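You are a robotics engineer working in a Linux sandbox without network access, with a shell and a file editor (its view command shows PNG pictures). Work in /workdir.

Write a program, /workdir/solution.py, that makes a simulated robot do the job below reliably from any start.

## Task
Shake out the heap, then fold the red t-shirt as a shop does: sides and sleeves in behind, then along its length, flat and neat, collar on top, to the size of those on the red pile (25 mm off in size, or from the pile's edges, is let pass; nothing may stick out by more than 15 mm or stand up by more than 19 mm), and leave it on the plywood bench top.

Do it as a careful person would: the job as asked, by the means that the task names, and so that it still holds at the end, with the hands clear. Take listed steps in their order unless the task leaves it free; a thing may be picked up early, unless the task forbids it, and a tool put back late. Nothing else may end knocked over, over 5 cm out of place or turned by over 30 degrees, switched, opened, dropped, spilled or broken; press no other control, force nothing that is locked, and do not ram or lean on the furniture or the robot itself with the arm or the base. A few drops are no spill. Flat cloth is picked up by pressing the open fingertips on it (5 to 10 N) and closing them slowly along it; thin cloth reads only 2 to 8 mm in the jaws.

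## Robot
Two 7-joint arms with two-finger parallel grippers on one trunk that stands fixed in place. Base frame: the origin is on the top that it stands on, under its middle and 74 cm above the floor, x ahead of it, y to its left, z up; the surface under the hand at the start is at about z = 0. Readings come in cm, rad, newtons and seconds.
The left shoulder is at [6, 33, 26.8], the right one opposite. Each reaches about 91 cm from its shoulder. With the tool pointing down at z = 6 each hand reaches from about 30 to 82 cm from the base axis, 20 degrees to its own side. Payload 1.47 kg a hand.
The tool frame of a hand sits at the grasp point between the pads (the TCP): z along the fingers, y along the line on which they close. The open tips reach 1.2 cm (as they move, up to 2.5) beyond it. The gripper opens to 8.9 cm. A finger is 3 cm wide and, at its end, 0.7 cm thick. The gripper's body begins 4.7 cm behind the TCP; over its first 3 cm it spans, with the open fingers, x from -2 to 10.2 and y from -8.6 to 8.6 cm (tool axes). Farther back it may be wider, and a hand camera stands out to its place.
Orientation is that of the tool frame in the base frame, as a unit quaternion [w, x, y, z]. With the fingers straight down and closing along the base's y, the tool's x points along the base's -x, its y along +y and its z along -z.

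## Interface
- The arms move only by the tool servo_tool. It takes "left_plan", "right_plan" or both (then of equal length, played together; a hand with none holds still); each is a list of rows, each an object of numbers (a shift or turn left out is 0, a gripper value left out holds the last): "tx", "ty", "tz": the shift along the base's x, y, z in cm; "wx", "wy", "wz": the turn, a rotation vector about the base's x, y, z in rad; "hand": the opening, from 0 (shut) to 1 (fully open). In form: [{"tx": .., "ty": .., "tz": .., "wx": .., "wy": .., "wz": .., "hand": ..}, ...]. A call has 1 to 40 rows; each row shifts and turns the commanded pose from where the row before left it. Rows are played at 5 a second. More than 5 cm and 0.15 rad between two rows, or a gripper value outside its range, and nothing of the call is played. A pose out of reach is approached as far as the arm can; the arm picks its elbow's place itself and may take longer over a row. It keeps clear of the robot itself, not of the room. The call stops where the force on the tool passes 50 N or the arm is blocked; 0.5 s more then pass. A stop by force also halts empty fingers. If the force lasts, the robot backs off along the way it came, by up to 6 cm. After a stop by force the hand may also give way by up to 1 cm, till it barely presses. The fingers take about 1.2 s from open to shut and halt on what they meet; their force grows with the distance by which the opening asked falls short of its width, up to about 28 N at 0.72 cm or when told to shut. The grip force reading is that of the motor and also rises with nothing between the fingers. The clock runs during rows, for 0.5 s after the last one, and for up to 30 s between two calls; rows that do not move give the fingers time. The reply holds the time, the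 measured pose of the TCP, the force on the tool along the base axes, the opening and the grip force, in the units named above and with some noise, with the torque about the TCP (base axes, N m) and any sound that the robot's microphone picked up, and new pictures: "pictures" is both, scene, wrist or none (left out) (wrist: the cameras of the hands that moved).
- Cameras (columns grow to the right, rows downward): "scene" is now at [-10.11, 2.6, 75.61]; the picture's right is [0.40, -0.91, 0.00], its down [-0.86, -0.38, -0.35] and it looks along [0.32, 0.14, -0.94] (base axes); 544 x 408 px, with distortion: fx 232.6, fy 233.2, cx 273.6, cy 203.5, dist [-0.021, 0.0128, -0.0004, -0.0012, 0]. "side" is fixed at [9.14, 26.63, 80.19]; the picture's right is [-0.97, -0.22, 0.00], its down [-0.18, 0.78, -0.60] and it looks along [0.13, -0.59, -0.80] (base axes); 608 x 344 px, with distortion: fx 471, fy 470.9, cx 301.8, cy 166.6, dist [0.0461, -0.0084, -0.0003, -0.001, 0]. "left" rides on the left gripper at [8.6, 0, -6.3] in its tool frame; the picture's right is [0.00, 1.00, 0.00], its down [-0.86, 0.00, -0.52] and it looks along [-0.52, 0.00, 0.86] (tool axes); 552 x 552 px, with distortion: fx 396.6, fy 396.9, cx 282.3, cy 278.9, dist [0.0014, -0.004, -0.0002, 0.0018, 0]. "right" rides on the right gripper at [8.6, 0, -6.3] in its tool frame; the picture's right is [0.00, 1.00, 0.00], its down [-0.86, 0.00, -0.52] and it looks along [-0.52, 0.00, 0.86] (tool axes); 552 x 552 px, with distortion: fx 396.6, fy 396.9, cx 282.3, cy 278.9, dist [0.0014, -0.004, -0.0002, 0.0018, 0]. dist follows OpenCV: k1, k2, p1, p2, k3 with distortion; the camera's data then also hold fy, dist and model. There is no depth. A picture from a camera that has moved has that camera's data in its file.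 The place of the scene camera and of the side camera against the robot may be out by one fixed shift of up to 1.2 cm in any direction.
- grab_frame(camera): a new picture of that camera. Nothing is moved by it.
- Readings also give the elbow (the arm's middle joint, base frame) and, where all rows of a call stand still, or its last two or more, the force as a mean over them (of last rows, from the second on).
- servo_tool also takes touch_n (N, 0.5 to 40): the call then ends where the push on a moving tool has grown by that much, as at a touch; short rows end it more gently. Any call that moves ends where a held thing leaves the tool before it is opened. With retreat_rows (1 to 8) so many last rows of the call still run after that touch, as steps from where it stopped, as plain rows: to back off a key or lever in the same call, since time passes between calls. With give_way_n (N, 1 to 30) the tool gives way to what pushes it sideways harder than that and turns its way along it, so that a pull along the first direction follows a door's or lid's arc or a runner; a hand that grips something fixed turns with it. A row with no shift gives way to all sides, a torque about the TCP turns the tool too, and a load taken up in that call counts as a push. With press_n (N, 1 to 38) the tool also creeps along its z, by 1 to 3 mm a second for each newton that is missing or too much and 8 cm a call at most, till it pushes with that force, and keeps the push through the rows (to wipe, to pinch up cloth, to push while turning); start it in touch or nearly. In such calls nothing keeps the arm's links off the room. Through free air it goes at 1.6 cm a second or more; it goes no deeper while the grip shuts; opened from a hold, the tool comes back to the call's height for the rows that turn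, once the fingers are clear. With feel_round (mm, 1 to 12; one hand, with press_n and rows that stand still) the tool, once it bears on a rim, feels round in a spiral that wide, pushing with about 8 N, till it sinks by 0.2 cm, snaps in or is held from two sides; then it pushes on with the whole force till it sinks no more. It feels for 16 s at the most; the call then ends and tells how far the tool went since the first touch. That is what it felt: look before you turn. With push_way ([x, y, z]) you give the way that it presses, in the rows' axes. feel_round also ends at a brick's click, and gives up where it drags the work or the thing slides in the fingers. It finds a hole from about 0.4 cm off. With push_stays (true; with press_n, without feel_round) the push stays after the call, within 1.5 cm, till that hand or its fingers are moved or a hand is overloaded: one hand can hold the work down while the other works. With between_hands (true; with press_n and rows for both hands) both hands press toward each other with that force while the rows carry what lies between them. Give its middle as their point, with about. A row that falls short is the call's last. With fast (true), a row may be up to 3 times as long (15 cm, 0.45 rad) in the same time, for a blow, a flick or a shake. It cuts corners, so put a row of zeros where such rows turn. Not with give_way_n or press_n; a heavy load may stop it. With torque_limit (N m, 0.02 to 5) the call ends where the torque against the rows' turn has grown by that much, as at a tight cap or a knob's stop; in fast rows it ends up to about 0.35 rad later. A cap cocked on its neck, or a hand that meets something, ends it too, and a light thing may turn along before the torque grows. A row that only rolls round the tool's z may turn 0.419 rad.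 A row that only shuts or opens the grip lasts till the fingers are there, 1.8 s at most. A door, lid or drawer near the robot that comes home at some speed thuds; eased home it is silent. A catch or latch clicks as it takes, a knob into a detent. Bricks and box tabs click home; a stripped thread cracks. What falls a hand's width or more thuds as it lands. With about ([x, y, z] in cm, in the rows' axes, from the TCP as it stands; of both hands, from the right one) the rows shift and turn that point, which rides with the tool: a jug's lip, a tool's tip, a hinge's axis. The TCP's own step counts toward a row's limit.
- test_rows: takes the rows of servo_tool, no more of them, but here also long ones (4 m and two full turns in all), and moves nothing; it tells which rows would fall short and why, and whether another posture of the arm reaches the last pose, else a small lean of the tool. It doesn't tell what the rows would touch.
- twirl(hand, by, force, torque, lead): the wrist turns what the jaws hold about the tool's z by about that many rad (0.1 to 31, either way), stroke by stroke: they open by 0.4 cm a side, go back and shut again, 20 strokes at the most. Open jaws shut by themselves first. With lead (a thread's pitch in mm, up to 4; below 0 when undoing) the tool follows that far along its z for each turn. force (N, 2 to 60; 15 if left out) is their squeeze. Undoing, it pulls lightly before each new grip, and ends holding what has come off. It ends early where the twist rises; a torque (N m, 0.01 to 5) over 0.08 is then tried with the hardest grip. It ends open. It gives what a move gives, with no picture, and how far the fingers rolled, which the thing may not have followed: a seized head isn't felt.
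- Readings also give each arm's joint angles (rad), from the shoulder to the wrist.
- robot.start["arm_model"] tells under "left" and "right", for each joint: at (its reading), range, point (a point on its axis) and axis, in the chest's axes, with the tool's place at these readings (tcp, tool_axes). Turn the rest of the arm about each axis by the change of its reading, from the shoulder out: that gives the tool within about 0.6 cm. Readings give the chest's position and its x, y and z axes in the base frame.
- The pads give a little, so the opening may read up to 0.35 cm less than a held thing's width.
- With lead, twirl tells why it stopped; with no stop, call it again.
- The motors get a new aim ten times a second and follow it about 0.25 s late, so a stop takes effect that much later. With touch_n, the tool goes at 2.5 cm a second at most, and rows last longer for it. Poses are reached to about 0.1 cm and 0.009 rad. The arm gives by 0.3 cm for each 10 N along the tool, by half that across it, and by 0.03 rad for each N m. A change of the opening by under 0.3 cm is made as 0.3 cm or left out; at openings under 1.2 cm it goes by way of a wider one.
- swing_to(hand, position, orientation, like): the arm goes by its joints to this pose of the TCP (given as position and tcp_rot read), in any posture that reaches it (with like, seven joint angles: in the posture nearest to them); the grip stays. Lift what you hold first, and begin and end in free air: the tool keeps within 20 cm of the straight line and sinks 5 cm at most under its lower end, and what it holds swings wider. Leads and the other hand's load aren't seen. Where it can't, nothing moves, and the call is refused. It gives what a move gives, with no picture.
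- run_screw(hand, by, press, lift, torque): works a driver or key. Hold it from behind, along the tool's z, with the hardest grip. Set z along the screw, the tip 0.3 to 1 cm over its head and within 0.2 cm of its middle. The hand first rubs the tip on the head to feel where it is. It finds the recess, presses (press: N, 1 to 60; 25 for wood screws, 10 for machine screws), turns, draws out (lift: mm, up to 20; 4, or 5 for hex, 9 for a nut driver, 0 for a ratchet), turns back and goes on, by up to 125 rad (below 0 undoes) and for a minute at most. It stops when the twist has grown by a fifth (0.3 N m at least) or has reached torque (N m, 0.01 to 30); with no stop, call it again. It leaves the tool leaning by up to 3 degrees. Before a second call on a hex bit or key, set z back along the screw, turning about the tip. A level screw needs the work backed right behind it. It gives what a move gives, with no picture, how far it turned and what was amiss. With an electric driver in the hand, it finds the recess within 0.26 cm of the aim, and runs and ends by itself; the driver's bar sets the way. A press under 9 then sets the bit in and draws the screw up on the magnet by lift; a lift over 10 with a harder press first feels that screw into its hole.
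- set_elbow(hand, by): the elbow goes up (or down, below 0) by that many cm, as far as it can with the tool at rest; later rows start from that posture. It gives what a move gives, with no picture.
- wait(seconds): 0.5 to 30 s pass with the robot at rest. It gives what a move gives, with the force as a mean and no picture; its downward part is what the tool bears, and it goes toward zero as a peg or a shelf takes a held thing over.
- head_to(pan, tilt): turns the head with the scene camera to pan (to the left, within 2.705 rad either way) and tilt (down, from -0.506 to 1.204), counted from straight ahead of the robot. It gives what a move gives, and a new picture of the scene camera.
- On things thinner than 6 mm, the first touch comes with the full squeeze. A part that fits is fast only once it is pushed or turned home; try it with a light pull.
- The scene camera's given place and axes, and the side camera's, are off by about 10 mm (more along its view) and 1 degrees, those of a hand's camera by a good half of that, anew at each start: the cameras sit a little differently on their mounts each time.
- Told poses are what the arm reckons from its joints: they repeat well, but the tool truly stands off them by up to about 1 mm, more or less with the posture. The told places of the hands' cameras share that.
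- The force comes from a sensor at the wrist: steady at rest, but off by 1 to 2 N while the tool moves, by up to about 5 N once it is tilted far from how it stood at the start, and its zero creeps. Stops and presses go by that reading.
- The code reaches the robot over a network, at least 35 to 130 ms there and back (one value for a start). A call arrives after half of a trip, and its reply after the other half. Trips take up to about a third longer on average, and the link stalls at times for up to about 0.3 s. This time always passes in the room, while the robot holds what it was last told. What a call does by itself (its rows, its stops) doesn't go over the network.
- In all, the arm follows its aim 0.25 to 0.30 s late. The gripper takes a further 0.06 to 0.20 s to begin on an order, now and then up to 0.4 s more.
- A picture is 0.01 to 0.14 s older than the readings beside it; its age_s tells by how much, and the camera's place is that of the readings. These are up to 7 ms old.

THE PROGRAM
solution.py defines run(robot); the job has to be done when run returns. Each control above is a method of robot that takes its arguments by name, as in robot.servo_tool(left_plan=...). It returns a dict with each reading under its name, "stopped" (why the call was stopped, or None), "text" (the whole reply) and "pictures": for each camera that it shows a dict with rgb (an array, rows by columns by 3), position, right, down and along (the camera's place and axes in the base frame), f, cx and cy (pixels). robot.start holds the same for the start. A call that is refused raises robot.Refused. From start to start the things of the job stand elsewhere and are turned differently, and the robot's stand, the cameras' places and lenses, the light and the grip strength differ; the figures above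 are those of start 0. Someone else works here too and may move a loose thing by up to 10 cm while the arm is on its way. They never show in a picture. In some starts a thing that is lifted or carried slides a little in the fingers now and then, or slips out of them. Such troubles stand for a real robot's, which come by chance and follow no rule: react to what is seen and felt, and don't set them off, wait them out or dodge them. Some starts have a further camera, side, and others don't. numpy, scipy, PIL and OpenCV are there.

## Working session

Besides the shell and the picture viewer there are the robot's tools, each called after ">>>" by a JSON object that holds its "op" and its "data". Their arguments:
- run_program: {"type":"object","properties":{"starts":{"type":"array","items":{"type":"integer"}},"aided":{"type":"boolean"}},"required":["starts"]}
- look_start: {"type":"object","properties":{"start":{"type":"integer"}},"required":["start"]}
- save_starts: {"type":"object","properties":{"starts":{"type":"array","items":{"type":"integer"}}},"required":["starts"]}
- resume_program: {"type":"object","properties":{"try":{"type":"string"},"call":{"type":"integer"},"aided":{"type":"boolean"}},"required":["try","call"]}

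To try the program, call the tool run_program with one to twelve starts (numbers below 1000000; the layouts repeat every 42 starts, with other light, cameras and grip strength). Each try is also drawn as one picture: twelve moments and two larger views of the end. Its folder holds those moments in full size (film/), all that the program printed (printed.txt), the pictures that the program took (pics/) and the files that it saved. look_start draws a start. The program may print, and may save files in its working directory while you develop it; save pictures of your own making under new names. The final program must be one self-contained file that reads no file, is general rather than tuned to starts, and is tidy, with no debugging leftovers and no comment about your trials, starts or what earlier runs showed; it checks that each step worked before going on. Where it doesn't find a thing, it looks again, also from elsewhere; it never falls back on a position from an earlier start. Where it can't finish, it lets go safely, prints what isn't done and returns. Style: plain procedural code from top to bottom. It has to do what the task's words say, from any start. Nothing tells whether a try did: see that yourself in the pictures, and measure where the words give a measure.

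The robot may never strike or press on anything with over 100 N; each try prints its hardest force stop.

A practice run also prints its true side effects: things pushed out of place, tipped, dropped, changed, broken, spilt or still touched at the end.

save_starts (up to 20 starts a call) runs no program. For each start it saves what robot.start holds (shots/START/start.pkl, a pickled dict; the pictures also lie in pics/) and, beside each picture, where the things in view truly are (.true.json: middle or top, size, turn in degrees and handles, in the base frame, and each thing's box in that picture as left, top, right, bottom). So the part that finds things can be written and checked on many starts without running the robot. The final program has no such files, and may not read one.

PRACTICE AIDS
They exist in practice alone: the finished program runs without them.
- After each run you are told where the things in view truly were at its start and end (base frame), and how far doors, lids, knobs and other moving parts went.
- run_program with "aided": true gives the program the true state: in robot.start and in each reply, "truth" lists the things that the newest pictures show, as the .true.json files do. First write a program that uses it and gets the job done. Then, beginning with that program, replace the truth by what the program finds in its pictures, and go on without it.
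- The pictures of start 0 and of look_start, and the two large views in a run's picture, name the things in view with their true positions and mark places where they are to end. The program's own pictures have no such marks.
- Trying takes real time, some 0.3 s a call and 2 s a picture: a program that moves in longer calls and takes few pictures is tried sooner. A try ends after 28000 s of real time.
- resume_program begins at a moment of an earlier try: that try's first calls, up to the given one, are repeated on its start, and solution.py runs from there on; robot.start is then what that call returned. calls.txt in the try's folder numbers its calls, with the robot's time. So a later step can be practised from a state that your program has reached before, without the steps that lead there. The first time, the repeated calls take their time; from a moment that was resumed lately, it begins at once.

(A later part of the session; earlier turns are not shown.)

```bash
cd /workdir; mkdir -p dev; cat > dev/summ.py <<'E'
import pickle, json, glob, numpy as np, cv2
ims=[]
for i in range(42):
    s=pickle.load(open(f'shots/{i}/start.pkl','rb'))
    th={}
    for f in glob.glob(f'shots/{i}/pics/*.true.json'):
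        for t in json.load(open(f))['things']:
            th.setdefault(t['name'],t)
    b=th['plywood bench top']; r=th['red t-shirt']
    print(i,'bench',b['top'],b['size'],b['yaw'],'| shirt',r['centre'],r['top_z'],r['lies_open'],'|',[(k[:7],v['centre'][:2],v['size'],v['yaw']) for k,v in th.items() if k not in('plywood bench top','red t-shirt','shirt board')], list(s['pictures'].keys()).__len__(), s['head pan, tilt'], s['pictures']['scene']['position'], s['arm_model']['left']['point'][0], s['chest position'])
    im=s['pictures']['scene']['rgb'].copy()
    cv2.putText(im,str(i),(5,30),0,1,(255,255,0),2)
    ims.append(cv2.resize(im,(408,306)))
for k in range(0,42,16):
    sub=ims[k:k+16]
    while len(sub)<16: sub.append(np.zeros_like(ims[0]))
    cv2.imwrite(f'dev/scenes{k}.png',np.vstack([np.hstack(sub[j:j+4]) for j in range(0,16,4)])[:,:,::-1])
E
python3 dev/summ.py
```

```text
0 bench [34.0, -22.0, 0.0] [138.0, 78.0] -90.0 | shirt [18.6, -5.4, 4.6] 14.1 0.13 | [('washing', [46.3, 27.1], [30.0, 23.0, 8.5], 151.0)] 4 [0.415, 1.213] [-10.11   2.6   75.61] [6.0, 33.0, 0.0] [0.01, -0.02, 26.8]
1 bench [34.0, -27.0, 0.0] [138.0, 78.0] -90.0 | shirt [18.7, -10.4, 4.6] 14.1 0.13 | [('folded ', [21.9, -69.8], [28.6, 37.2, 2.0], -84.0), ('washing', [34.3, 27.9], [30.0, 23.0, 8.5], -176.0)] 4 [0.264, 1.143] [-9.11  1.85 76.08] [6.0, 33.0, 0.0] [-0.0, 0.01, 26.79]
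2 bench [34.0, -27.0, 0.0] [138.0, 78.0] -90.0 | shirt [19.4, -11.6, 4.6] 14.1 0.12 | [('washing', [33.4, 15.3], [30.0, 23.0, 8.5], 176.0), ('folded ', [16.5, -68.6], [28.6, 37.2, 2.0], -83.0)] 4 [0.185, 1.155] [-9.11  1.29 76.  ] [6.0, 33.0, 0.0] [0.0, 0.0, 26.79]
3 bench [34.0, -27.0, 0.0] [138.0, 78.0] -90.0 | shirt [18.4, -9.5, 4.1] 13.1 0.12 | [('washing', [37.3, 26.1], [30.0, 23.0, 8.5], 173.0), ('folded ', [22.4, -69.9], [28.6, 37.2, 2.0], -86.0)] 4 [0.312, 1.185] [-9.6   2.06 75.79] [6.0, 33.0, 0.0] [-0.01, 0.0, 26.8]
4 bench [34.0, -27.0, 0.0] [138.0, 78.0] -90.0 | shirt [18.7, -10.4, 4.6] 14.1 0.13 | [('washing', [43.2, 15.1], [30.0, 23.0, 8.5], 159.0), ('folded ', [15.6, -65.3], [28.6, 37.2, 2.0], -90.0)] 4 [0.115, 1.117] [-8.68  0.85 76.27] [6.0, 33.0, 0.0] [-0.02, 0.0, 26.8]
5 bench [21.0, -8.0, 0.0] [138.0, 78.0] 90.0 | shirt [36.3, -24.6, 4.6] 14.1 0.13 | [('washing', [26.8, -55.6], [30.0, 23.0, 8.5], 20.0)] 4 [-0.176, 1.164] [-9.18 -1.22 75.94] [6.0, 33.0, 0.0] [0.01, -0.0, 26.8]
6 bench [21.0, -8.0, 0.0] [138.0, 78.0] 90.0 | shirt [36.3, -24.6, 4.6] 14.1 0.13 | [('washing', [28.5, -57.2], [30.0, 23.0, 8.5], 29.0), ('folded ', [37.3, 22.5], [28.6, 37.2, 2.0], 94.0)] 4 [-0.126, 1.15] [-8.98 -0.89 76.03] [6.0, 33.0, 0.0] [-0.01, 0.01, 26.81]
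7 bench [34.0, -27.0, 0.0] [138.0, 78.0] -90.0 | shirt [19.4, -11.6, 4.6] 14.1 0.12 | [('washing', [41.5, 15.5], [30.0, 23.0, 8.5], -170.0), ('folded ', [21.3, -67.2], [28.6, 37.2, 2.0], -74.0)] 4 [0.241, 1.182] [-9.45  1.61 75.81] [6.0, 33.0, 0.0] [-0.02, -0.0, 26.79]
8 bench [34.0, -27.0, 0.0] [138.0, 78.0] -90.0 | shirt [19.4, -11.6, 4.6] 14.1 0.12 | [('washing', [35.9, 17.7], [30.0, 23.0, 8.5], -162.0), ('folded ', [23.6, -68.8], [28.6, 37.2, 2.0], -80.0)] 4 [0.374, 1.155] [-9.47  2.55 76.  ] [6.0, 33.0, 0.0] [-0.01, -0.03, 26.81]
9 bench [34.0, -27.0, 0.0] [138.0, 78.0] -90.0 | shirt [18.6, -10.4, 4.6] 14.1 0.13 | [('folded ', [18.8, -64.1], [28.6, 37.2, 2.0], -93.0), ('washing', [47.8, 26.0], [30.0, 23.0, 8.5], 179.0)] 4 [0.326, 1.201] [-9.77  2.11 75.69] [6.0, 33.0, 0.0] [0.01, -0.01, 26.81]
10 bench [34.0, -27.0, 0.0] [138.0, 78.0] -90.0 | shirt [19.4, -11.6, 4.6] 14.1 0.12 | [('washing', [40.6, 21.1], [30.0, 23.0, 8.5], 161.0), ('folded ', [17.5, -68.8], [28.6, 37.2, 2.0], -78.0)] 4 [0.332, 1.141] [-9.24  2.32 76.09] [6.0, 33.0, 0.0] [-0.01, 0.0, 26.8]
11 bench [21.0, 22.0, 0.0] [138.0, 78.0] 90.0 | shirt [36.4, 5.4, 4.6] 14.1 0.13 | [('folded ', [32.1, 62.0], [28.6, 37.2, 2.0], 89.0), ('washing', [30.0, -20.6], [30.0, 23.0, 8.5], 12.0)] 4 [-0.433, 1.082] [-9.   -3.23 76.54] [6.0, 33.0, 0.0] [-0.01, 0.0, 26.8]
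12 bench [34.0, -22.0, 0.0] [138.0, 78.0] -90.0 | shirt [18.4, -4.5, 4.1] 13.1 0.12 | [('washing', [29.6, 30.3], [30.0, 23.0, 8.5], -179.0)] 4 [0.393, 1.108] [-9.12  2.85 76.33] [6.0, 33.0, 0.0] [-0.0, 0.01, 26.8]
13 bench [34.0, -27.0, 0.0] [138.0, 78.0] -90.0 | shirt [19.6, -12.5, 4.1] 13.1 0.12 | [('washing', [31.3, 19.8], [30.0, 23.0, 8.5], -163.0), ('folded ', [23.4, -66.0], [28.6, 37.2, 2.0], -82.0)] 4 [0.23, 1.182] [-9.42  1.55 75.82] [6.0, 33.0, 0.0] [0.0, 0.01, 26.8]
14 bench [34.0, -27.0, 0.0] [138.0, 78.0] -90.0 | shirt [18.7, -10.4, 4.6] 14.1 0.13 | [('folded ', [24.3, -69.0], [28.6, 37.2, 2.0], -97.0), ('washing', [45.9, 18.9], [30.0, 23.0, 8.5], 154.0)] 4 [0.271, 1.196] [-9.62  1.77 75.73] [6.0, 33.0, 0.0] [-0.01, 0.01, 26.8]
15 bench [34.0, -27.0, 0.0] [138.0, 78.0] -90.0 | shirt [19.6, -12.5, 4.1] 13.1 0.12 | [('washing', [45.0, 17.1], [30.0, 23.0, 8.5], 175.0), ('folded ', [18.6, -59.4], [28.6, 37.2, 2.0], -102.0)] 4 [0.34, 1.145] [-9.29  2.37 76.07] [6.0, 33.0, 0.0] [0.01, -0.0, 26.8]
16 bench [21.0, -8.0, 0.0] [138.0, 78.0] 90.0 | shirt [36.6, -25.5, 4.1] 13.1 0.12 | [('washing', [27.7, -56.4], [30.0, 23.0, 8.5], 6.0), ('folded ', [37.4, 34.2], [28.6, 37.2, 2.0], 94.0)] 4 [-0.169, 1.168] [-9.21 -1.16 75.91] [6.0, 33.0, 0.0] [0.01, -0.01, 26.82]
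17 bench [29.0, -27.0, 0.0] [138.0, 78.0] -90.0 | shirt [14.4, -11.6, 4.6] 14.1 0.12 | [('folded ', [12.8, -60.3], [28.6, 37.2, 2.0], -105.0), ('washing', [36.0, 19.2], [30.0, 23.0, 8.5], 177.0)] 4 [0.37, 1.121] [-9.14  2.66 76.25] [6.0, 33.0, 0.0] [-0.0, -0.01, 26.79]
18 bench [34.0, -27.0, 0.0] [138.0, 78.0] -90.0 | shirt [19.6, -12.5, 4.1] 13.1 0.12 | [('washing', [43.5, 24.8], [30.0, 23.0, 8.5], 164.0), ('folded ', [16.1, -69.7], [28.6, 37.2, 2.0], -89.0)] 4 [0.202, 1.094] [-8.56  1.53 76.44] [6.0, 33.0, 0.0] [0.0, -0.01, 26.8]
19 bench [21.0, 22.0, 0.0] [138.0, 78.0] 90.0 | shirt [35.4, 7.5, 4.1] 13.1 0.12 | [('folded ', [31.8, 62.8], [28.6, 37.2, 2.0], 75.0), ('washing', [30.4, -28.5], [30.0, 23.0, 8.5], 20.0)] 4 [-0.461, 1.077] [-9.04 -3.45 76.58] [6.0, 33.0, 0.0] [-0.01, 0.01, 26.8]
20 bench [34.0, -22.0, 0.0] [138.0, 78.0] -90.0 | shirt [18.4, -4.5, 4.1] 13.1 0.12 | [('washing', [34.7, 27.1], [30.0, 23.0, 8.5], -161.0)] 4 [0.333, 1.201] [-9.79  2.15 75.7 ] [6.0, 33.0, 0.0] [-0.01, -0.0, 26.81]
21 bench [34.0, -27.0, 0.0] [138.0, 78.0] -90.0 | shirt [19.6, -12.5, 4.1] 13.1 0.12 | [('washing', [48.5, 15.9], [30.0, 23.0, 8.5], -169.0), ('folded ', [16.2, -67.5], [28.6, 37.2, 2.0], -85.0)] 4 [0.393, 1.201] [-9.92  2.51 75.7 ] [6.0, 33.0, 0.0] [-0.02, 0.01, 26.8]
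22 bench [34.0, -27.0, 0.0] [138.0, 78.0] -90.0 | shirt [19.6, -12.5, 4.1] 13.1 0.12 | [('washing', [35.7, 16.1], [30.0, 23.0, 8.5], -166.0), ('folded ', [14.7, -65.3], [28.6, 37.2, 2.0], -88.0)] 4 [0.387, 1.112] [-9.12  2.8  76.3 ] [6.0, 33.0, 0.0] [0.01, 0.01, 26.78]
23 bench [21.0, -18.0, 0.0] [138.0, 78.0] 90.0 | shirt [35.4, -32.5, 4.1] 13.1 0.12 | [('washing', [27.4, -63.3], [30.0, 23.0, 8.5], -25.0), ('folded ', [36.7, 21.9], [28.6, 37.2, 2.0], 106.0)] 4 [0.208, 1.129] [-8.89  1.49 76.19] [6.0, 33.0, 0.0] [-0.01, -0.01, 26.81]
24 bench [34.0, -27.0, 0.0] [138.0, 78.0] -90.0 | shirt [19.4, -11.6, 4.6] 14.1 0.12 | [('washing', [31.2, 18.7], [30.0, 23.0, 8.5], -162.0), ('folded ', [20.7, -70.0], [28.6, 37.2, 2.0], -93.0)] 4 [0.173, 1.182] [-9.34  1.16 75.82] [6.0, 33.0, 0.0] [0.01, -0.02, 26.79]
25 bench [21.0, 2.0, 0.0] [138.0, 78.0] 90.0 | shirt [36.6, -15.5, 4.1] 13.1 0.12 | [('washing', [30.7, -53.6], [30.0, 23.0, 8.5], -4.0)] 4 [0.044, 1.201] [-9.44  0.28 75.69] [6.0, 33.0, 0.0] [0.01, -0.0, 26.8]
26 bench [34.0, -27.0, 0.0] [138.0, 78.0] -90.0 | shirt [19.6, -12.5, 4.1] 13.1 0.12 | [('washing', [40.9, 20.2], [30.0, 23.0, 8.5], 163.0), ('folded ', [23.1, -66.0], [28.6, 37.2, 2.0], -103.0)] 4 [0.178, 1.162] [-9.16  1.23 75.94] [6.0, 33.0, 0.0] [0.0, 0.01, 26.81]
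27 bench [34.0, -17.0, 0.0] [138.0, 78.0] -90.0 | shirt [18.6, -0.4, 4.6] 14.1 0.13 | [('washing', [33.4, 27.5], [30.0, 23.0, 8.5], -175.0)] 4 [0.49, 1.124] [-9.55  3.44 76.22] [6.0, 33.0, 0.0] [0.02, -0.01, 26.81]
28 bench [34.0, -27.0, 0.0] [138.0, 78.0] -90.0 | shirt [19.6, -12.5, 4.1] 13.1 0.12 | [('folded ', [22.0, -66.1], [28.6, 37.2, 2.0], -78.0), ('washing', [29.1, 22.4], [30.0, 23.0, 8.5], 171.0)] 4 [0.258, 1.196] [-9.61  1.69 75.72] [6.0, 33.0, 0.0] [-0.01, -0.01, 26.79]
29 bench [34.0, -27.0, 0.0] [138.0, 78.0] -90.0 | shirt [18.4, -9.5, 4.1] 13.1 0.12 | [('washing', [42.2, 22.8], [30.0, 23.0, 8.5], -177.0), ('folded ', [19.1, -66.5], [28.6, 37.2, 2.0], -82.0)] 4 [0.37, 1.237] [-10.22   2.24  75.46] [6.0, 33.0, 0.0] [-0.02, -0.0, 26.81]
30 bench [34.0, -27.0, 0.0] [138.0, 78.0] -90.0 | shirt [18.7, -10.4, 4.6] 14.1 0.13 | [('folded ', [25.0, -66.9], [28.6, 37.2, 2.0], -74.0), ('washing', [47.4, 25.9], [30.0, 23.0, 8.5], -172.0)] 4 [0.131, 1.119] [-8.69  0.95 76.27] [6.0, 33.0, 0.0] [0.0, -0.0, 26.78]
31 bench [34.0, -27.0, 0.0] [138.0, 78.0] -90.0 | shirt [18.4, -9.5, 4.1] 13.1 0.12 | [('washing', [37.8, 29.2], [30.0, 23.0, 8.5], -178.0)] 4 [0.384, 1.063] [-8.7   2.96 76.69] [6.0, 33.0, 0.0] [0.01, 0.02, 26.81]
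32 bench [34.0, -27.0, 0.0] [138.0, 78.0] -90.0 | shirt [19.4, -11.6, 4.6] 14.1 0.12 | [('washing', [32.6, 18.8], [30.0, 23.0, 8.5], 179.0), ('folded ', [23.1, -69.9], [28.6, 37.2, 2.0], -92.0)] 4 [0.161, 1.164] [-9.15  1.1  75.94] [6.0, 33.0, 0.0] [0.0, 0.01, 26.8]
33 bench [34.0, -27.0, 0.0] [138.0, 78.0] -90.0 | shirt [19.4, -11.6, 4.6] 14.1 0.12 | [('washing', [44.9, 16.4], [30.0, 23.0, 8.5], -153.0), ('folded ', [17.4, -67.6], [28.6, 37.2, 2.0], -98.0)] 4 [0.346, 1.237] [-10.18   2.1   75.45] [6.0, 33.0, 0.0] [0.01, -0.0, 26.8]
34 bench [34.0, -27.0, 0.0] [138.0, 78.0] -90.0 | shirt [18.4, -9.5, 4.1] 13.1 0.12 | [('folded ', [17.4, -63.9], [28.6, 37.2, 2.0], -77.0)] 4 [0.276, 1.201] [-9.68  1.78 75.69] [6.0, 33.0, 0.0] [-0.01, 0.01, 26.79]
35 bench [34.0, -27.0, 0.0] [138.0, 78.0] -90.0 | shirt [19.4, -11.6, 4.6] 14.1 0.12 | [('folded ', [21.5, -67.3], [28.6, 37.2, 2.0], -102.0), ('washing', [40.4, 24.9], [30.0, 23.0, 8.5], 169.0)] 4 [0.365, 1.23] [-10.14   2.23  75.51] [6.0, 33.0, 0.0] [0.0, 0.0, 26.8]
36 bench [34.0, -27.0, 0.0] [138.0, 78.0] -90.0 | shirt [19.6, -12.5, 4.1] 13.1 0.12 | [('folded ', [24.1, -65.9], [28.6, 37.2, 2.0], -91.0), ('washing', [46.9, 26.4], [30.0, 23.0, 8.5], 177.0)] 4 [0.461, 1.15] [-9.67  3.15 76.03] [6.0, 33.0, 0.0] [-0.0, 0.01, 26.8]
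37 bench [21.0, 2.0, 0.0] [138.0, 78.0] 90.0 | shirt [36.6, -15.5, 4.1] 13.1 0.12 | [('washing', [28.8, -50.5], [30.0, 23.0, 8.5], -12.0)] 4 [0.024, 1.161] [-9.03  0.18 75.96] [6.0, 33.0, 0.0] [-0.01, 0.0, 26.81]
38 bench [34.0, -22.0, 0.0] [138.0, 78.0] -90.0 | shirt [19.4, -6.6, 4.6] 14.1 0.12 | [('folded ', [25.3, -61.6], [28.6, 37.2, 2.0], -80.0), ('washing', [32.9, 25.1], [30.0, 23.0, 8.5], 163.0)] 4 [0.501, 1.127] [-9.61  3.49 76.2 ] [6.0, 33.0, 0.0] [0.0, 0.0, 26.79]
39 bench [21.0, -8.0, 0.0] [138.0, 78.0] 90.0 | shirt [35.4, -22.5, 4.1] 13.1 0.12 | [('washing', [26.0, -59.7], [30.0, 23.0, 8.5], 10.0), ('folded ', [37.6, 31.5], [28.6, 37.2, 2.0], 88.0)] 4 [-0.152, 1.164] [-9.14 -1.06 75.94] [6.0, 33.0, 0.0] [-0.01, 0.01, 26.79]
40 bench [34.0, -22.0, 0.0] [138.0, 78.0] -90.0 | shirt [18.4, -4.5, 4.1] 13.1 0.12 | [('washing', [37.4, 28.8], [30.0, 23.0, 8.5], 171.0), ('folded ', [17.1, -60.4], [28.6, 37.2, 2.0], -103.0)] 4 [0.269, 1.157] [-9.26  1.86 75.98] [6.0, 33.0, 0.0] [-0.0, 0.0, 26.8]
41 bench [34.0, -22.0, 0.0] [138.0, 78.0] -90.0 | shirt [19.6, -7.5, 4.1] 13.1 0.12 | [('washing', [45.4, 26.6], [30.0, 23.0, 8.5], -167.0)] 4 [0.342, 1.201] [-9.81  2.19 75.69] [6.0, 33.0, 0.0] [-0.01, 0.0, 26.81]
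```

View /workdir/dev/scenes0.png

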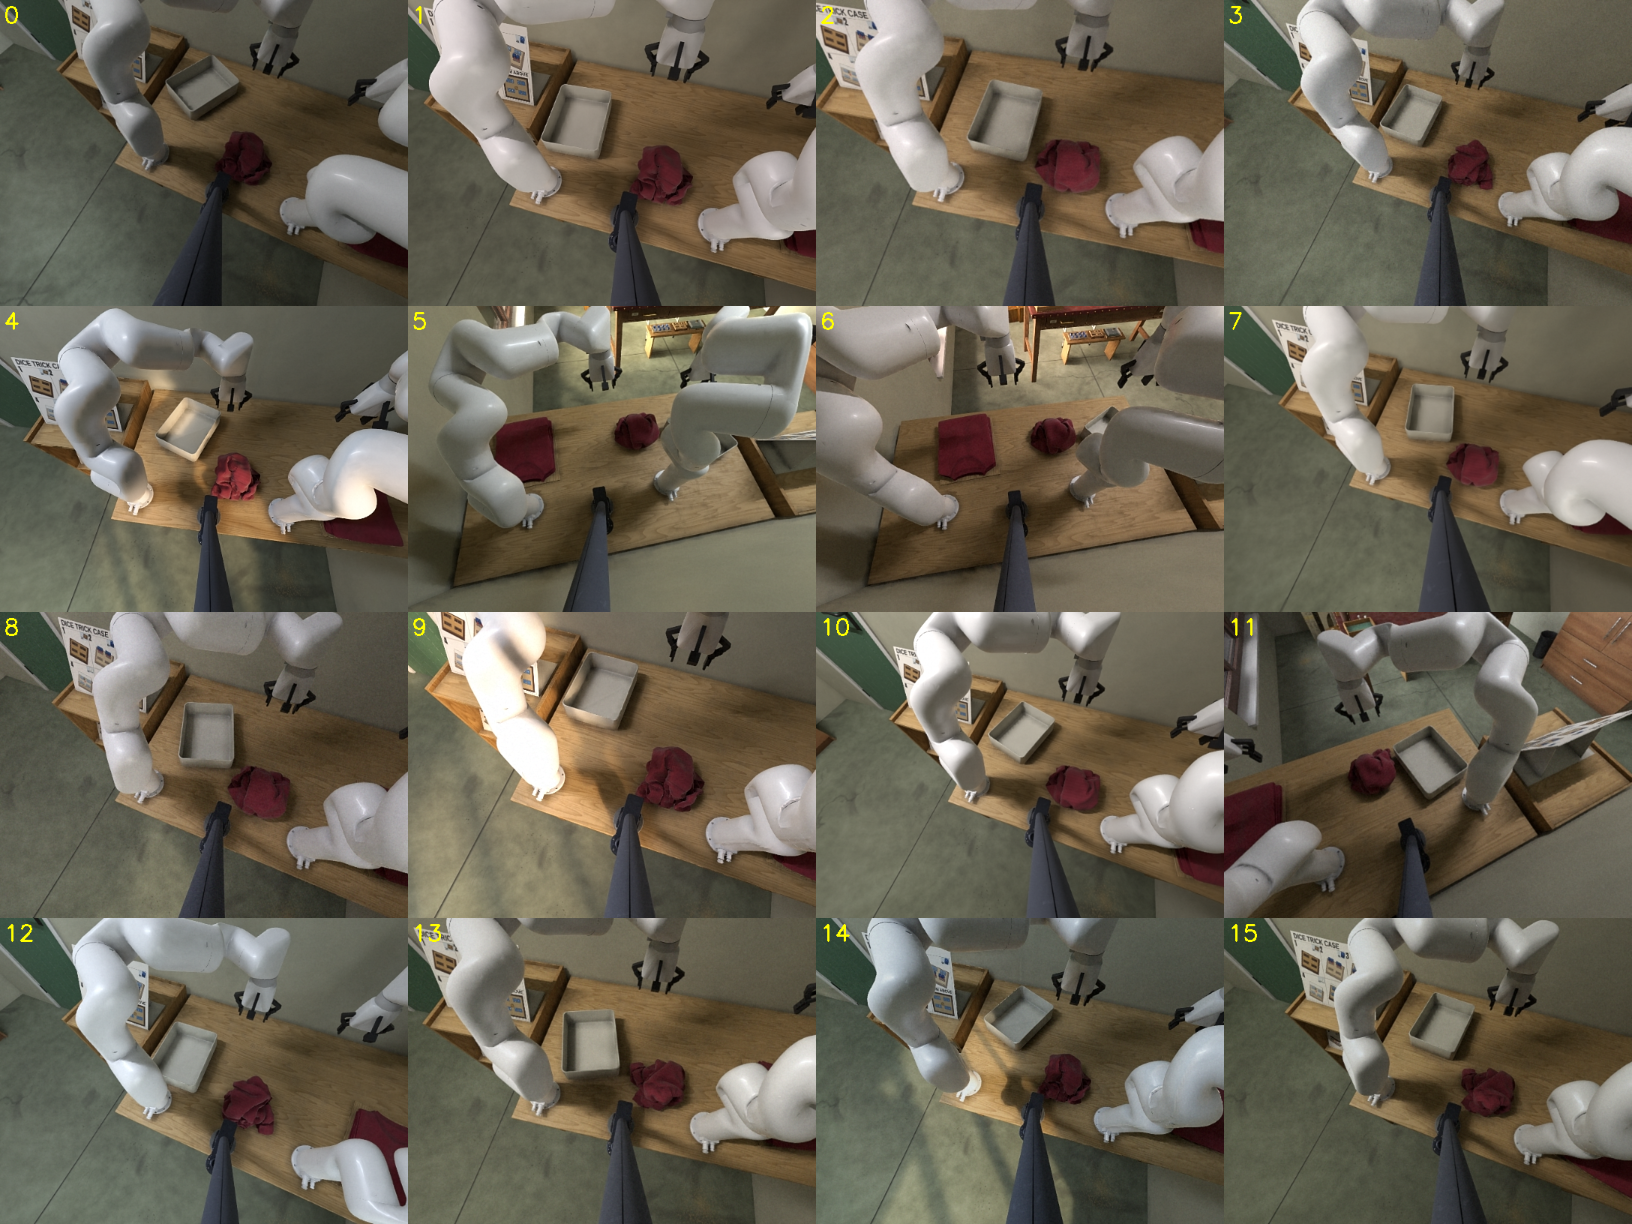

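>>> {"op": "look_start", "data": {"start": 11}}

```text
clock: 0.0
left_position: [40.44, 39.94, 29.46]
left_tcp_rot: [0.0, 0.0, 1.0, 0.0]
left_wrist_force: [0.0, 0.0, 0.0]
left_wrist_torque: [0.0, 0.0, 0.0]
left_grip_width: 8.89
left_grasp_force: 0.0
left_joint angles: [-0.576, -0.459, 0.309, 2.267, 0.14, 1.318, 2.81]
left_elbow: [-0.29, 27.02, 55.31]
right_position: [46.27, -0.76, 26.82]
right_tcp_rot: [0.0, 0.0, 1.0, 0.0]
right_wrist_force: [0.0, 0.0, 0.0]
right_wrist_torque: [0.0, 0.0, 0.0]
right_grip_width: 8.89
right_grasp_force: 0.2
right_joint angles: [0.459, 0.136, 0.232, 1.765, -0.033, 1.244, -2.442]
right_elbow: [13.6, -27.88, 55.12]
chest position: [-0.01, 0.0, 26.8]
chest axes: [[1.0, -0.0002, 0.0], [0.0002, 1.0, 0.0], [0.0, 0.0, 1.0]]
head pan, tilt: [-0.433, 1.082]
pictures: runs/004_start11/pics/000_scene.png, runs/004_start11/pics/000_right.png, runs/004_start11/pics/000_left.png, runs/004_start11/pics/000_side.png
```

```bash
cd /workdir; python3 -c "
import cv2, numpy as np
ims=[cv2.imread(f'runs/004_start11/pics/000_{c}.png') for c in ['scene','side','left','right']]
H=552
out=np.zeros((1104,1216,3),np.uint8)
for k,im in enumerate(ims):
    y=(k//2)*552;x=(k%2)*608
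    out[y:y+im.shape[0],x:x+im.shape[1]]=im
cv2.imwrite('dev/t.png',out)
"
```

```text
(no output)
```

View /workdir/dev/t.png

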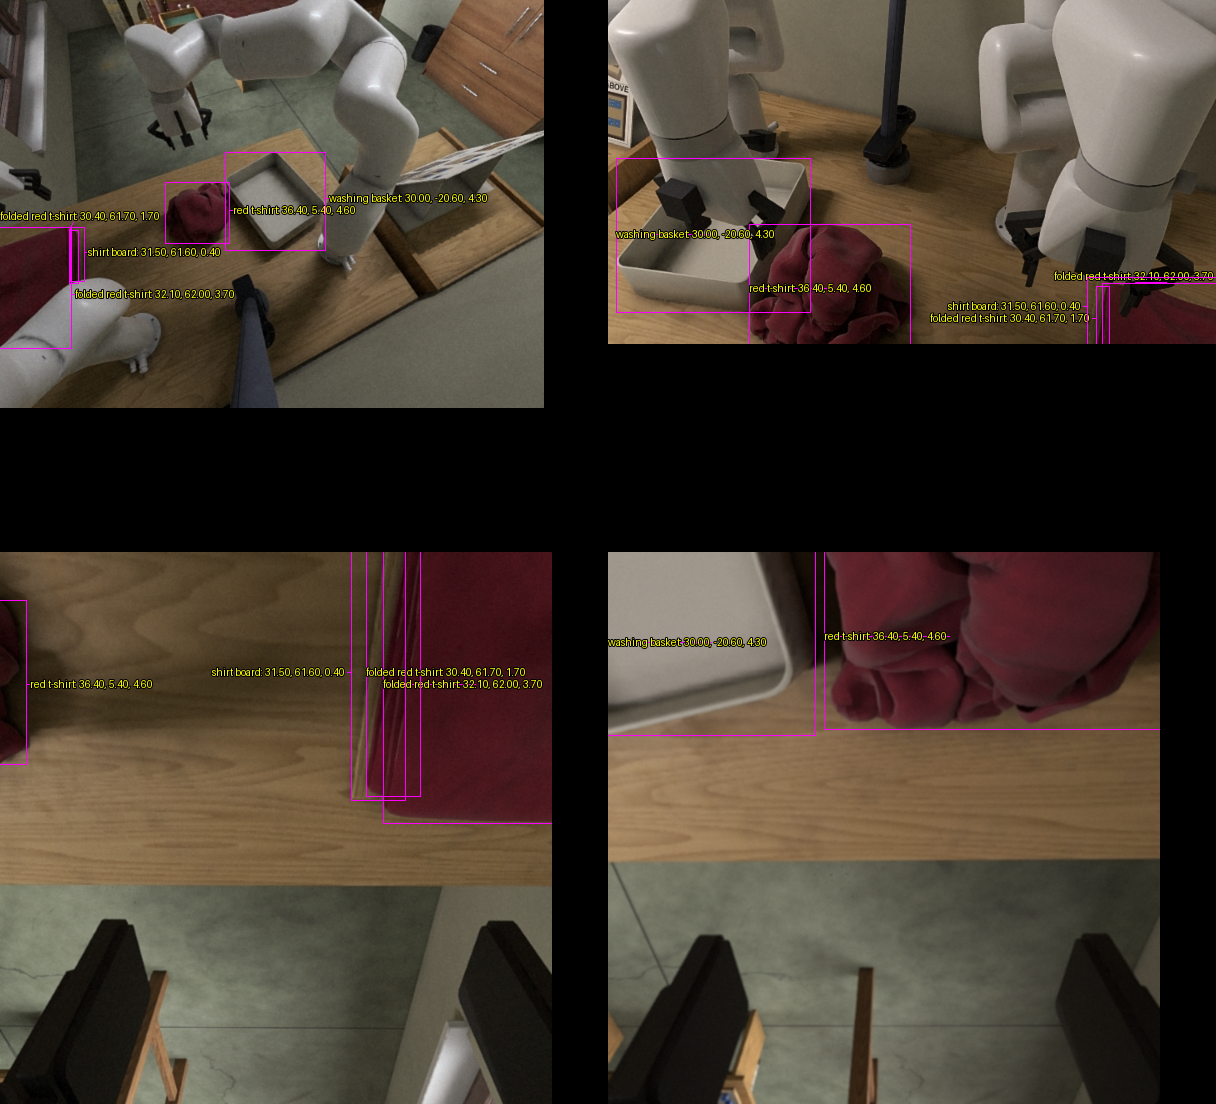

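```bash
cd /workdir; cat > dev/lib0.py <<'E'
import time, pickle
import numpy as np
import cv2
from scipy.spatial.transform import Rotation as Rot

R0 = np.diag([-1.0, 1.0, -1.0])
S = {}
LOG = []

def rot_of(q):
    return Rot.from_quat([q[1], q[2], q[3], q[0]]).as_matrix()

def quat_of(R):
    x, y, z, w = Rot.from_matrix(R).as_quat()
    return [float(w), float(x), float(y), float(z)]

def rz(d): return Rot.from_euler('z', d, degrees=True).as_matrix()
def ry(d): return Rot.from_euler('y', d, degrees=True).as_matrix()
def rx(d): return Rot.from_euler('x', d, degrees=True).as_matrix()

def tool(yaw=0, tilt=0, roll=0):
    """fingers lean by tilt toward heading yaw; roll about own axis"""
    return rz(yaw) @ ry(-tilt) @ rz(roll) @ R0

def note(r, tag=''):
    S['r'] = r
    t = time.time()
    sh = [x for x in r.get('truth', []) if x.get('name') == 'red t-shirt'] if isinstance(r.get('truth'), list) else r.get('truth')
    print(f"[{t-S.setdefault('t0',t):6.1f}] {tag} clk {r['clock']} stop {r['stopped']} L {r['left_position']} F {r['left_wrist_force']} w {r['left_grip_width']} | R {r['right_position']} F {r['right_wrist_force']} w {r['right_grip_width']}", flush=True)
    if sh and r.get('pictures'): print('     ', sh)
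    return r

def pose(h):
    r = S['r']
    return np.array(r[h + '_position']), rot_of(r[h + '_tcp_rot'])

def rows_to(p0, R0_, p1, R1, n, hand=None):
    d = (np.array(p1) - p0) / n
    w = Rot.from_matrix(R1 @ R0_.T).as_rotvec() / n
    row = dict(tx=d[0], ty=d[1], tz=d[2], wx=w[0], wy=w[1], wz=w[2])
    row = {k: float(v) for k, v in row.items()}
    if hand is not None: row['hand'] = hand
    return [dict(row) for _ in range(n)]

def move(step=4.5, tag='move', hand=None, **kw):
    goals = {h: kw.pop(h) for h in ('left', 'right') if h in kw}
    n = 1
    for h, (p, R) in list(goals.items()):
        p0, Ra = pose(h)
        if R is None: R = Ra
        goals[h] = (p, R)
        n = max(n, int(np.ceil(np.linalg.norm(np.array(p) - p0) / step)), int(np.ceil(Rot.from_matrix(R @ Ra.T).magnitude() / 0.14)))
    n = min(n, 40)
    plans = {h + '_plan': rows_to(*pose(h), p, R, n, hand) for h, (p, R) in goals.items()}
    return note(S['robot'].servo_tool(**plans, **kw), tag)

def snap(cam, tag=''):
    r = S['robot'].grab_frame(camera=cam)
    print('snap', cam, tag, [x for x in r.get('truth', []) if x.get('name') == 'red t-shirt'] if isinstance(r.get('truth'), list) else r.get('truth'))
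    return r['pictures'][cam]
E
cat > dev/e1.py <<'E'
def run(robot):
    S['robot'] = robot
    note(robot.start)
    print(robot.start.get('truth'))
    note(robot.head_to(pan=0.0, tilt=1.0), 'head')
    move(left=([30, 10, 40], tool(0, -25)), right=([30, -66, 35], tool(0, -20)), pictures='wrist')
    move(right=([35, -66, 18], tool(0, -10)), pictures='wrist')
    move(left=([30, 35, 40], tool(0, 0)), right=([40, -45, 35], tool(0, 0)))
    move(right=([22, -10, 25], tool(30, 0)), pictures='wrist')
    r = move(right=([22, -10, 6], tool(30, 0)), touch_n=6, pictures='wrist')
    print(r['text'])
    r = note(robot.servo_tool(right_plan=[{'hand': 0}, {}, {}]), 'shut')
    print(r['text'])
    move(right=([35, -15, 50], tool(30, 0)), pictures='scene')
    move(right=([42, -10, 85], tool(30, 80)), pictures='scene')
    note(robot.head_to(pan=0.0, tilt=0.55), 'head')
    snap('side')
    note(robot.wait(seconds=2), 'wait')
    snap('scene')
E
cat dev/lib0.py dev/e1.py > solution.py
```

```text
(no output)
```

>>> {"op": "run_program", "data": {"starts": [1], "aided": true}}

```text
start 1: the program ran to its end; ended at 34 s after 13 calls; force stops 0; side effects: stage tee is still touched; picture: runs/005_start1/film.png
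truly, at the start (base frame, cm): plywood bench top top [34.0, -27.0, 0.0], turned -90.0 degrees; red t-shirt middle [18.7, -10.4, 4.6], its own corners (two of the hem, then the upper outer ends) [[8.8, -6.1, 0.2], [12.0, -8.0, 0.2], [9.0, -14.3, 3.0], [9.1, -13.0, 0.4]], the middle of its top edge [24.5, -12.5, 7.9], 13% lying open; folded red t-shirt middle [21.9, -69.8, 3.7], turned -84.0 degrees; folded red t-shirt middle [23.3, -68.7, 1.7], turned -87.0 degrees; shirt board middle [22.5, -69.4, 0.4], turned -85.0 degrees; washing basket middle [34.3, 27.9, 4.3], turned -176.0 degrees
truly, at the end (base frame, cm): plywood bench top top [34.0, -27.0, 0.0], turned -90.0 degrees; red t-shirt middle [45.9, -7.1, 78.7], its own corners (two of the hem, then the upper outer ends) [[52.1, -0.2, 61.3], [50.4, -2.7, 64.8], [46.8, -12.2, 65.4], [38.8, -6.3, 67.9]], the middle of its top edge [46.2, -9.1, 85.3], 9% lying open; washing basket middle [34.3, 27.9, 4.3], turned -176.0 degrees
ight_grip_width: 1.6
right_grasp_force: 21.0
right_joint angles: [-0.351, -1.503, 1.407, 2.777, 1.396, 1.571, 2.627]
right_elbow: [-19.59, -18.09, 29.61]
right joints allow a turn about the tool's z of: [0.349, -3.316]
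chest position: [-0.0, 0.01, 26.79]
chest axes: [[1.0, 0.0, 0.0], [0.0, 1.0, 0.0], [0.0, 0.0, 1.0]]
head pan, tilt: [-0.002, 1.002]
[ 160.4] move clk 26.2 stop None L [29.99, 34.99, 39.96] F [-0.2, -0.1, -0.2] w 8.88 | R [34.96, -15.02, 49.9] F [-0.2, 0.1, -1.4] w 1.43
      [{'name': 'red t-shirt', 'centre': [33.3, -15.4, 41.7], 'corners': [[23.1, -20.2, 44.1], [31.1, -25.4, 35.8], [44.8, -9.7, 27.4], [39.1, -6.6, 47.8]], 'top_z': 53.1, 'own_corners': [[37.5, -12.0, 18.7], [34.6, -15.7, 23.8], [29.2, -25.1, 33.8], [23.0, -17.6, 40.1]], 'lies_open': 0.09, 'neck': [36.7, -15.3, 45.9]}]
[ 236.3] move clk 29.6 stop None L [29.99, 34.99, 39.95] F [-0.1, -0.1, -0.1] w 8.88 | R [41.87, -9.85, 84.97] F [-0.9, -1.5, -1.2] w 1.43
      [{'name': 'red t-shirt', 'centre': [45.9, -7.1, 78.7], 'corners': [[37.1, -10.8, 76.1], [47.1, -15.9, 71.8], [57.6, -0.5, 71.7], [48.0, 4.1, 67.2]], 'top_z': 92.0, 'own_corners': [[51.9, -0.1, 61.4], [50.3, -2.5, 64.8], [46.5, -12.0, 65.4], [38.4, -6.2, 67.9]], 'lies_open': 0.09, 'neck': [46.2, -9.1, 85.3]}]
[ 262.7] head clk 30.9 stop None L [29.99, 34.99, 39.95] F [-0.3, -0.2, 0.0] w 8.88 | R [41.9, -9.89, 84.96] F [-0.9, -1.8, -0.8] w 1.43
      [{'name': 'red t-shirt', 'centre': [45.9, -7.1, 78.7], 'corners': [[37.1, -10.8, 76.1], [47.2, -16.0, 71.9], [57.7, -0.6, 71.8], [48.1, 4.0, 67.1]], 'top_z': 91.9, 'own_corners': [[52.1, -0.2, 61.3], [50.4, -2.7, 64.8], [46.8, -12.2, 65.4], [38.7, -6.3, 67.9]], 'lies_open': 0.09, 'neck': [46.2, -9.1, 85.3]}]
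snap side  [{'name': 'red t-shirt', 'centre': [45.9, -7.1, 78.7], 'corners': [[37.1, -10.8, 76.1], [47.3, -16.0, 71.9], [57.6, -0.5, 71.8], [48.1, 4.0, 67.1]], 'top_z': 91.9, 'own_corners': [[52.1, -0.2, 61.3], [50.4, -2.7, 64.8], [46.8, -12.1, 65.4], [38.8, -6.3, 67.9]], 'lies_open': 0.09, 'neck': [46.2, -9.1, 85.3]}]
[ 302.1] wait clk 33.6 stop None L [29.99, 34.99, 39.95] F [-0.1, -0.1, -0.2] w 8.88 | R [41.9, -9.88, 84.96] F [-0.9, -1.8, -0.9] w 1.43
snap scene  [{'name': 'red t-shirt', 'centre': [45.9, -7.1, 78.7], 'corners': [[37.1, -10.8, 76.1], [47.3, -16.0, 71.9], [57.7, -0.5, 71.8], [48.1, 4.0, 67.1]], 'top_z': 91.9, 'own_corners': [[52.1, -0.2, 61.3], [50.4, -2.7, 64.8], [46.8, -12.2, 65.4], [38.8, -6.3, 67.9]], 'lies_open': 0.09, 'neck': [46.2, -9.1, 85.3]}]
```

```bash
cd /workdir; cat runs/005_start1/printed.txt | cut -c1-220 | head -70; cat runs/005_start1/calls.txt; ls runs/005_start1 runs/005_start1/*/
```

```text
[   0.0]  clk 0.0 stop None L [39.05, -2.77, 33.5] F [0.0, 0.0, 0.0] w 8.88 | R [46.3, -44.35, 23.16] F [0.0, 0.0, 0.0] w 8.88
      [{'name': 'red t-shirt', 'centre': [18.7, -10.4, 4.6], 'corners': [[10.6, -19.9, 0.5], [23.2, -22.1, 1.0], [27.4, -1.8, 6.8], [9.1, -0.2, 1.5]], 'top_z': 14.1, 'own_corners': [[8.8, -6.1, 0.2], [12.0, -8.0, 0.2], [
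[{'name': 'plywood bench top', 'top': [34.0, -27.0, 0.0], 'size': [138.0, 78.0], 'yaw': -90.0}, {'name': 'red t-shirt', 'centre': [18.7, -10.4, 4.6], 'corners': [[10.6, -19.9, 0.5], [23.2, -22.1, 1.0], [27.4, -1.8, 6.8],
[   3.0] head clk 1.3 stop None L [39.05, -2.77, 33.5] F [0.1, 0.3, -0.1] w 8.88 | R [46.28, -44.38, 23.15] F [-0.1, 0.0, 0.0] w 8.88
      [{'name': 'red t-shirt', 'centre': [18.7, -10.4, 4.6], 'corners': [[10.6, -19.9, 0.5], [23.2, -22.1, 1.0], [27.4, -1.8, 6.8], [9.1, -0.2, 1.5]], 'top_z': 14.1, 'own_corners': [[8.8, -6.1, 0.2], [12.0, -8.0, 0.2], [
[   8.0] move clk 4.1 stop None L [30.02, 9.94, 39.98] F [0.0, -0.2, 0.1] w 8.88 | R [30.08, -65.94, 34.97] F [0.0, -0.1, 0.3] w 8.88
      [{'name': 'red t-shirt', 'centre': [18.7, -10.4, 4.6], 'corners': [[10.6, -19.9, 0.5], [23.2, -22.1, 1.0], [27.4, -1.8, 6.8], [9.1, -0.2, 1.5]], 'top_z': 14.1, 'own_corners': [[8.8, -6.1, 0.2], [12.0, -8.0, 0.2], [
[  11.0] move clk 6.3 stop None L [30.02, 9.94, 39.97] F [0.0, 0.0, 0.1] w 8.88 | R [34.91, -66.13, 18.01] F [0.1, 0.2, 0.2] w 8.88
      [{'name': 'red t-shirt', 'centre': [18.7, -10.4, 4.6], 'corners': [[10.6, -19.9, 0.5], [23.2, -22.1, 1.0], [27.4, -1.8, 6.8], [9.1, -0.2, 1.5]], 'top_z': 14.1, 'own_corners': [[8.8, -6.1, 0.2], [12.0, -8.0, 0.2], [
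[  14.1] move clk 8.5 stop None L [29.98, 35.03, 39.96] F [0.1, -0.2, 0.0] w 8.88 | R [39.96, -44.93, 35.1] F [0.1, 0.1, 0.1] w 8.88
[  20.0] move clk 11.9 stop None L [29.99, 34.99, 39.95] F [-0.1, -0.1, -0.2] w 8.88 | R [22.1, -10.1, 24.93] F [-0.1, 0.0, 0.3] w 8.88
      [{'name': 'red t-shirt', 'centre': [18.7, -10.4, 4.6], 'corners': [[10.6, -19.9, 0.5], [23.2, -22.1, 1.0], [27.4, -1.8, 6.8], [9.1, -0.2, 1.5]], 'top_z': 14.1, 'own_corners': [[8.8, -6.1, 0.2], [12.0, -8.0, 0.2], [
[  69.7] move clk 20.1 stop None L [29.99, 34.99, 39.95] F [0.1, -0.1, 0.0] w 8.88 | R [21.94, -10.01, 6.06] F [0.2, 0.3, 2.2] w 8.88
      [{'name': 'red t-shirt', 'centre': [18.8, -10.3, 3.4], 'corners': [[10.6, -20.0, 0.5], [23.3, -23.1, 1.9], [28.0, -2.0, 4.7], [9.1, -0.2, 1.5]], 'top_z': 9.6, 'own_corners': [[8.7, -6.0, 0.2], [12.0, -8.0, 0.1], [9
clock: 20.1
left_position: [29.99, 34.99, 39.95]
left_tcp_rot: [0.001, -0.002, 1.0, -0.002]
left_wrist_force: [0.1, -0.1, 0.0]
left_wrist_torque: [0.02, 0.01, 0.0]
left_grip_width: 8.88
left_grasp_force: 0.0
left_joint angles: [0.545, -0.827, -0.325, 2.161, -0.239, 1.773, -2.868]
left_elbow: [-8.7, 43.9, 50.31]
right_position: [21.94, -10.01, 6.06]
right_tcp_rot: [-0.001, -0.259, 0.966, 0.002]
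right_wrist_force: [0.2, 0.3, 2.2]
right_wrist_torque: [0.05, -0.02, -0.02]
right_grip_width: 8.88
right_grasp_force: 0.2
right_joint angles: [-0.342, -1.494, 1.408, 2.78, 1.396, 1.559, 2.634]
right_elbow: [-19.72, -18.29, 29.9]
right joints allow a turn about the tool's z of: [0.349, -3.316]
chest position: [-0.0, 0.01, 26.79]
chest axes: [[1.0, 0.0, 0.0], [0.0, 1.0, 0.0], [0.0, 0.0, 1.0]]
head pan, tilt: [-0.002, 1.002]
[ 119.2] shut clk 23.4 stop None L [29.99, 34.99, 39.95] F [0.0, -0.1, 0.0] w 8.88 | R [22.06, -10.06, 6.1] F [0.2, -1.2, 3.7] w 1.6
clock: 23.4
left_position: [29.99, 34.99, 39.95]
left_tcp_rot: [0.001, -0.002, 1.0, -0.002]
left_wrist_force: [0.0, -0.1, 0.0]
left_mean force: [-0.08, -0.13, -0.09]
left_wrist_torque: [0.03, 0.0, 0.0]
left_grip_width: 8.88
left_grasp_force: 0.0
left_joint angles: [0.545, -0.827, -0.325, 2.161, -0.239, 1.773, -2.868]
left_elbow: [-8.7, 43.9, 50.31]
right_position: [22.06, -10.06, 6.1]
right_tcp_rot: [-0.002, -0.259, 0.966, 0.002]
right_wrist_force: [0.2, -1.2, 3.7]
right_mean force: [0.22, -0.27, 3.12]
right_wrist_torque: [0.02, -0.02, -0.02]
right_grip_width: 1.6
right_grasp_force: 21.0
right_joint angles: [-0.351, -1.503, 1.407, 2.777, 1.396, 1.571, 2.627]
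right_elbow: [-19.59, -18.09, 29.61]
right joints allow a turn about the tool's z of: [0.349, -3.316]
chest position: [-0.0, 0.01, 26.79]
chest axes: [[1.0, 0.0, 0.0], [0.0, 1.0, 0.0], [0.0, 0.0, 1.0]]
head pan, tilt: [-0.002, 1.002]
[ 160.4] move clk 26.2 stop None L [29.99, 34.99, 39.96] F [-0.2, -0.1, -0.2] w 8.88 | R [34.96, -15.02, 49.9] F [-0.2, 0.1, -1.4] w 1.43
      [{'name': 'red t-shirt', 'centre': [33.3, -15.4, 41.7], 'corners': [[23.1, -20.2, 44.1], [31.1, -25.4, 35.8], [44.8, -9.7, 27.4], [39.1, -6.6, 47.8]], 'top_z': 53.1, 'own_corners': [[37.5, -12.0, 18.7], [34.6, -15.
[ 236.3] move clk 29.6 stop None L [29.99, 34.99, 39.95] F [-0.1, -0.1, -0.1] w 8.88 | R [41.87, -9.85, 84.97] F [-0.9, -1.5, -1.2] w 1.43
      [{'name': 'red t-shirt', 'centre': [45.9, -7.1, 78.7], 'corners': [[37.1, -10.8, 76.1], [47.1, -15.9, 71.8], [57.6, -0.5, 71.7], [48.0, 4.1, 67.2]], 'top_z': 92.0, 'own_corners': [[51.9, -0.1, 61.4], [50.3, -2.5, 6
[ 262.7] head clk 30.9 stop None L [29.99, 34.99, 39.95] F [-0.3, -0.2, 0.0] w 8.88 | R [41.9, -9.89, 84.96] F [-0.9, -1.8, -0.8] w 1.43
      [{'name': 'red t-shirt', 'centre': [45.9, -7.1, 78.7], 'corners': [[37.1, -10.8, 76.1], [47.2, -16.0, 71.9], [57.7, -0.6, 71.8], [48.1, 4.0, 67.1]], 'top_z': 91.9, 'own_corners': [[52.1, -0.2, 61.3], [50.4, -2.7, 6
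snap side  [{'name': 'red t-shirt', 'centre': [45.9, -7.1, 78.7], 'corners': [[37.1, -10.8, 76.1], [47.3, -16.0, 71.9], [57.6, -0.5, 71.8], [48.1, 4.0, 67.1]], 'top_z': 91.9, 'own_corners': [[52.1, -0.2, 61.3], [50.4, -2
[ 302.1] wait clk 33.6 stop None L [29.99, 34.99, 39.95] F [-0.1, -0.1, -0.2] w 8.88 | R [41.9, -9.88, 84.96] F [-0.9, -1.8, -0.9] w 1.43
snap scene  [{'name': 'red t-shirt', 'centre': [45.9, -7.1, 78.7], 'corners': [[37.1, -10.8, 76.1], [47.3, -16.0, 71.9], [57.7, -0.5, 71.8], [48.1, 4.0, 67.1]], 'top_z': 91.9, 'own_corners': [[52.1, -0.2, 61.3], [50.4, -
1 1.3 s head_to
2 4.1 s servo_tool
3 6.3 s servo_tool
4 8.5 s servo_tool
5 11.9 s servo_tool
6 20.1 s servo_tool
7 23.4 s servo_tool
8 26.2 s servo_tool
9 29.6 s servo_tool
10 30.9 s head_to
11 31.0 s grab_frame
12 33.6 s wait
13 33.6 s grab_frame
runs/005_start1:
calls.txt
film
film.png
pics
printed.txt
solution.py

runs/005_start1/film/:
00_0s.png
01_1s.png
02_6s.png
03_6s.png
04_12s.png
05_20s.png
06_26s.png
07_30s.png
08_31s.png
09_31s.png
10_34s.png
11_34s.png

runs/005_start1/pics/:
000_left.json
000_left.png
000_right.json
000_right.png
000_scene.json
000_scene.png
000_side.json
000_side.png
001_scene.json
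001_scene.png
002_left.json
002_left.png
002_right.json
002_right.png
003_right.json
003_right.png
006_right.json
006_right.png
008_right.json
008_right.png
011_scene.json
011_scene.png
012_scene.json
012_scene.png
013_scene.json
013_scene.png
014_side.json
014_side.png
016_scene.json
016_scene.png
```

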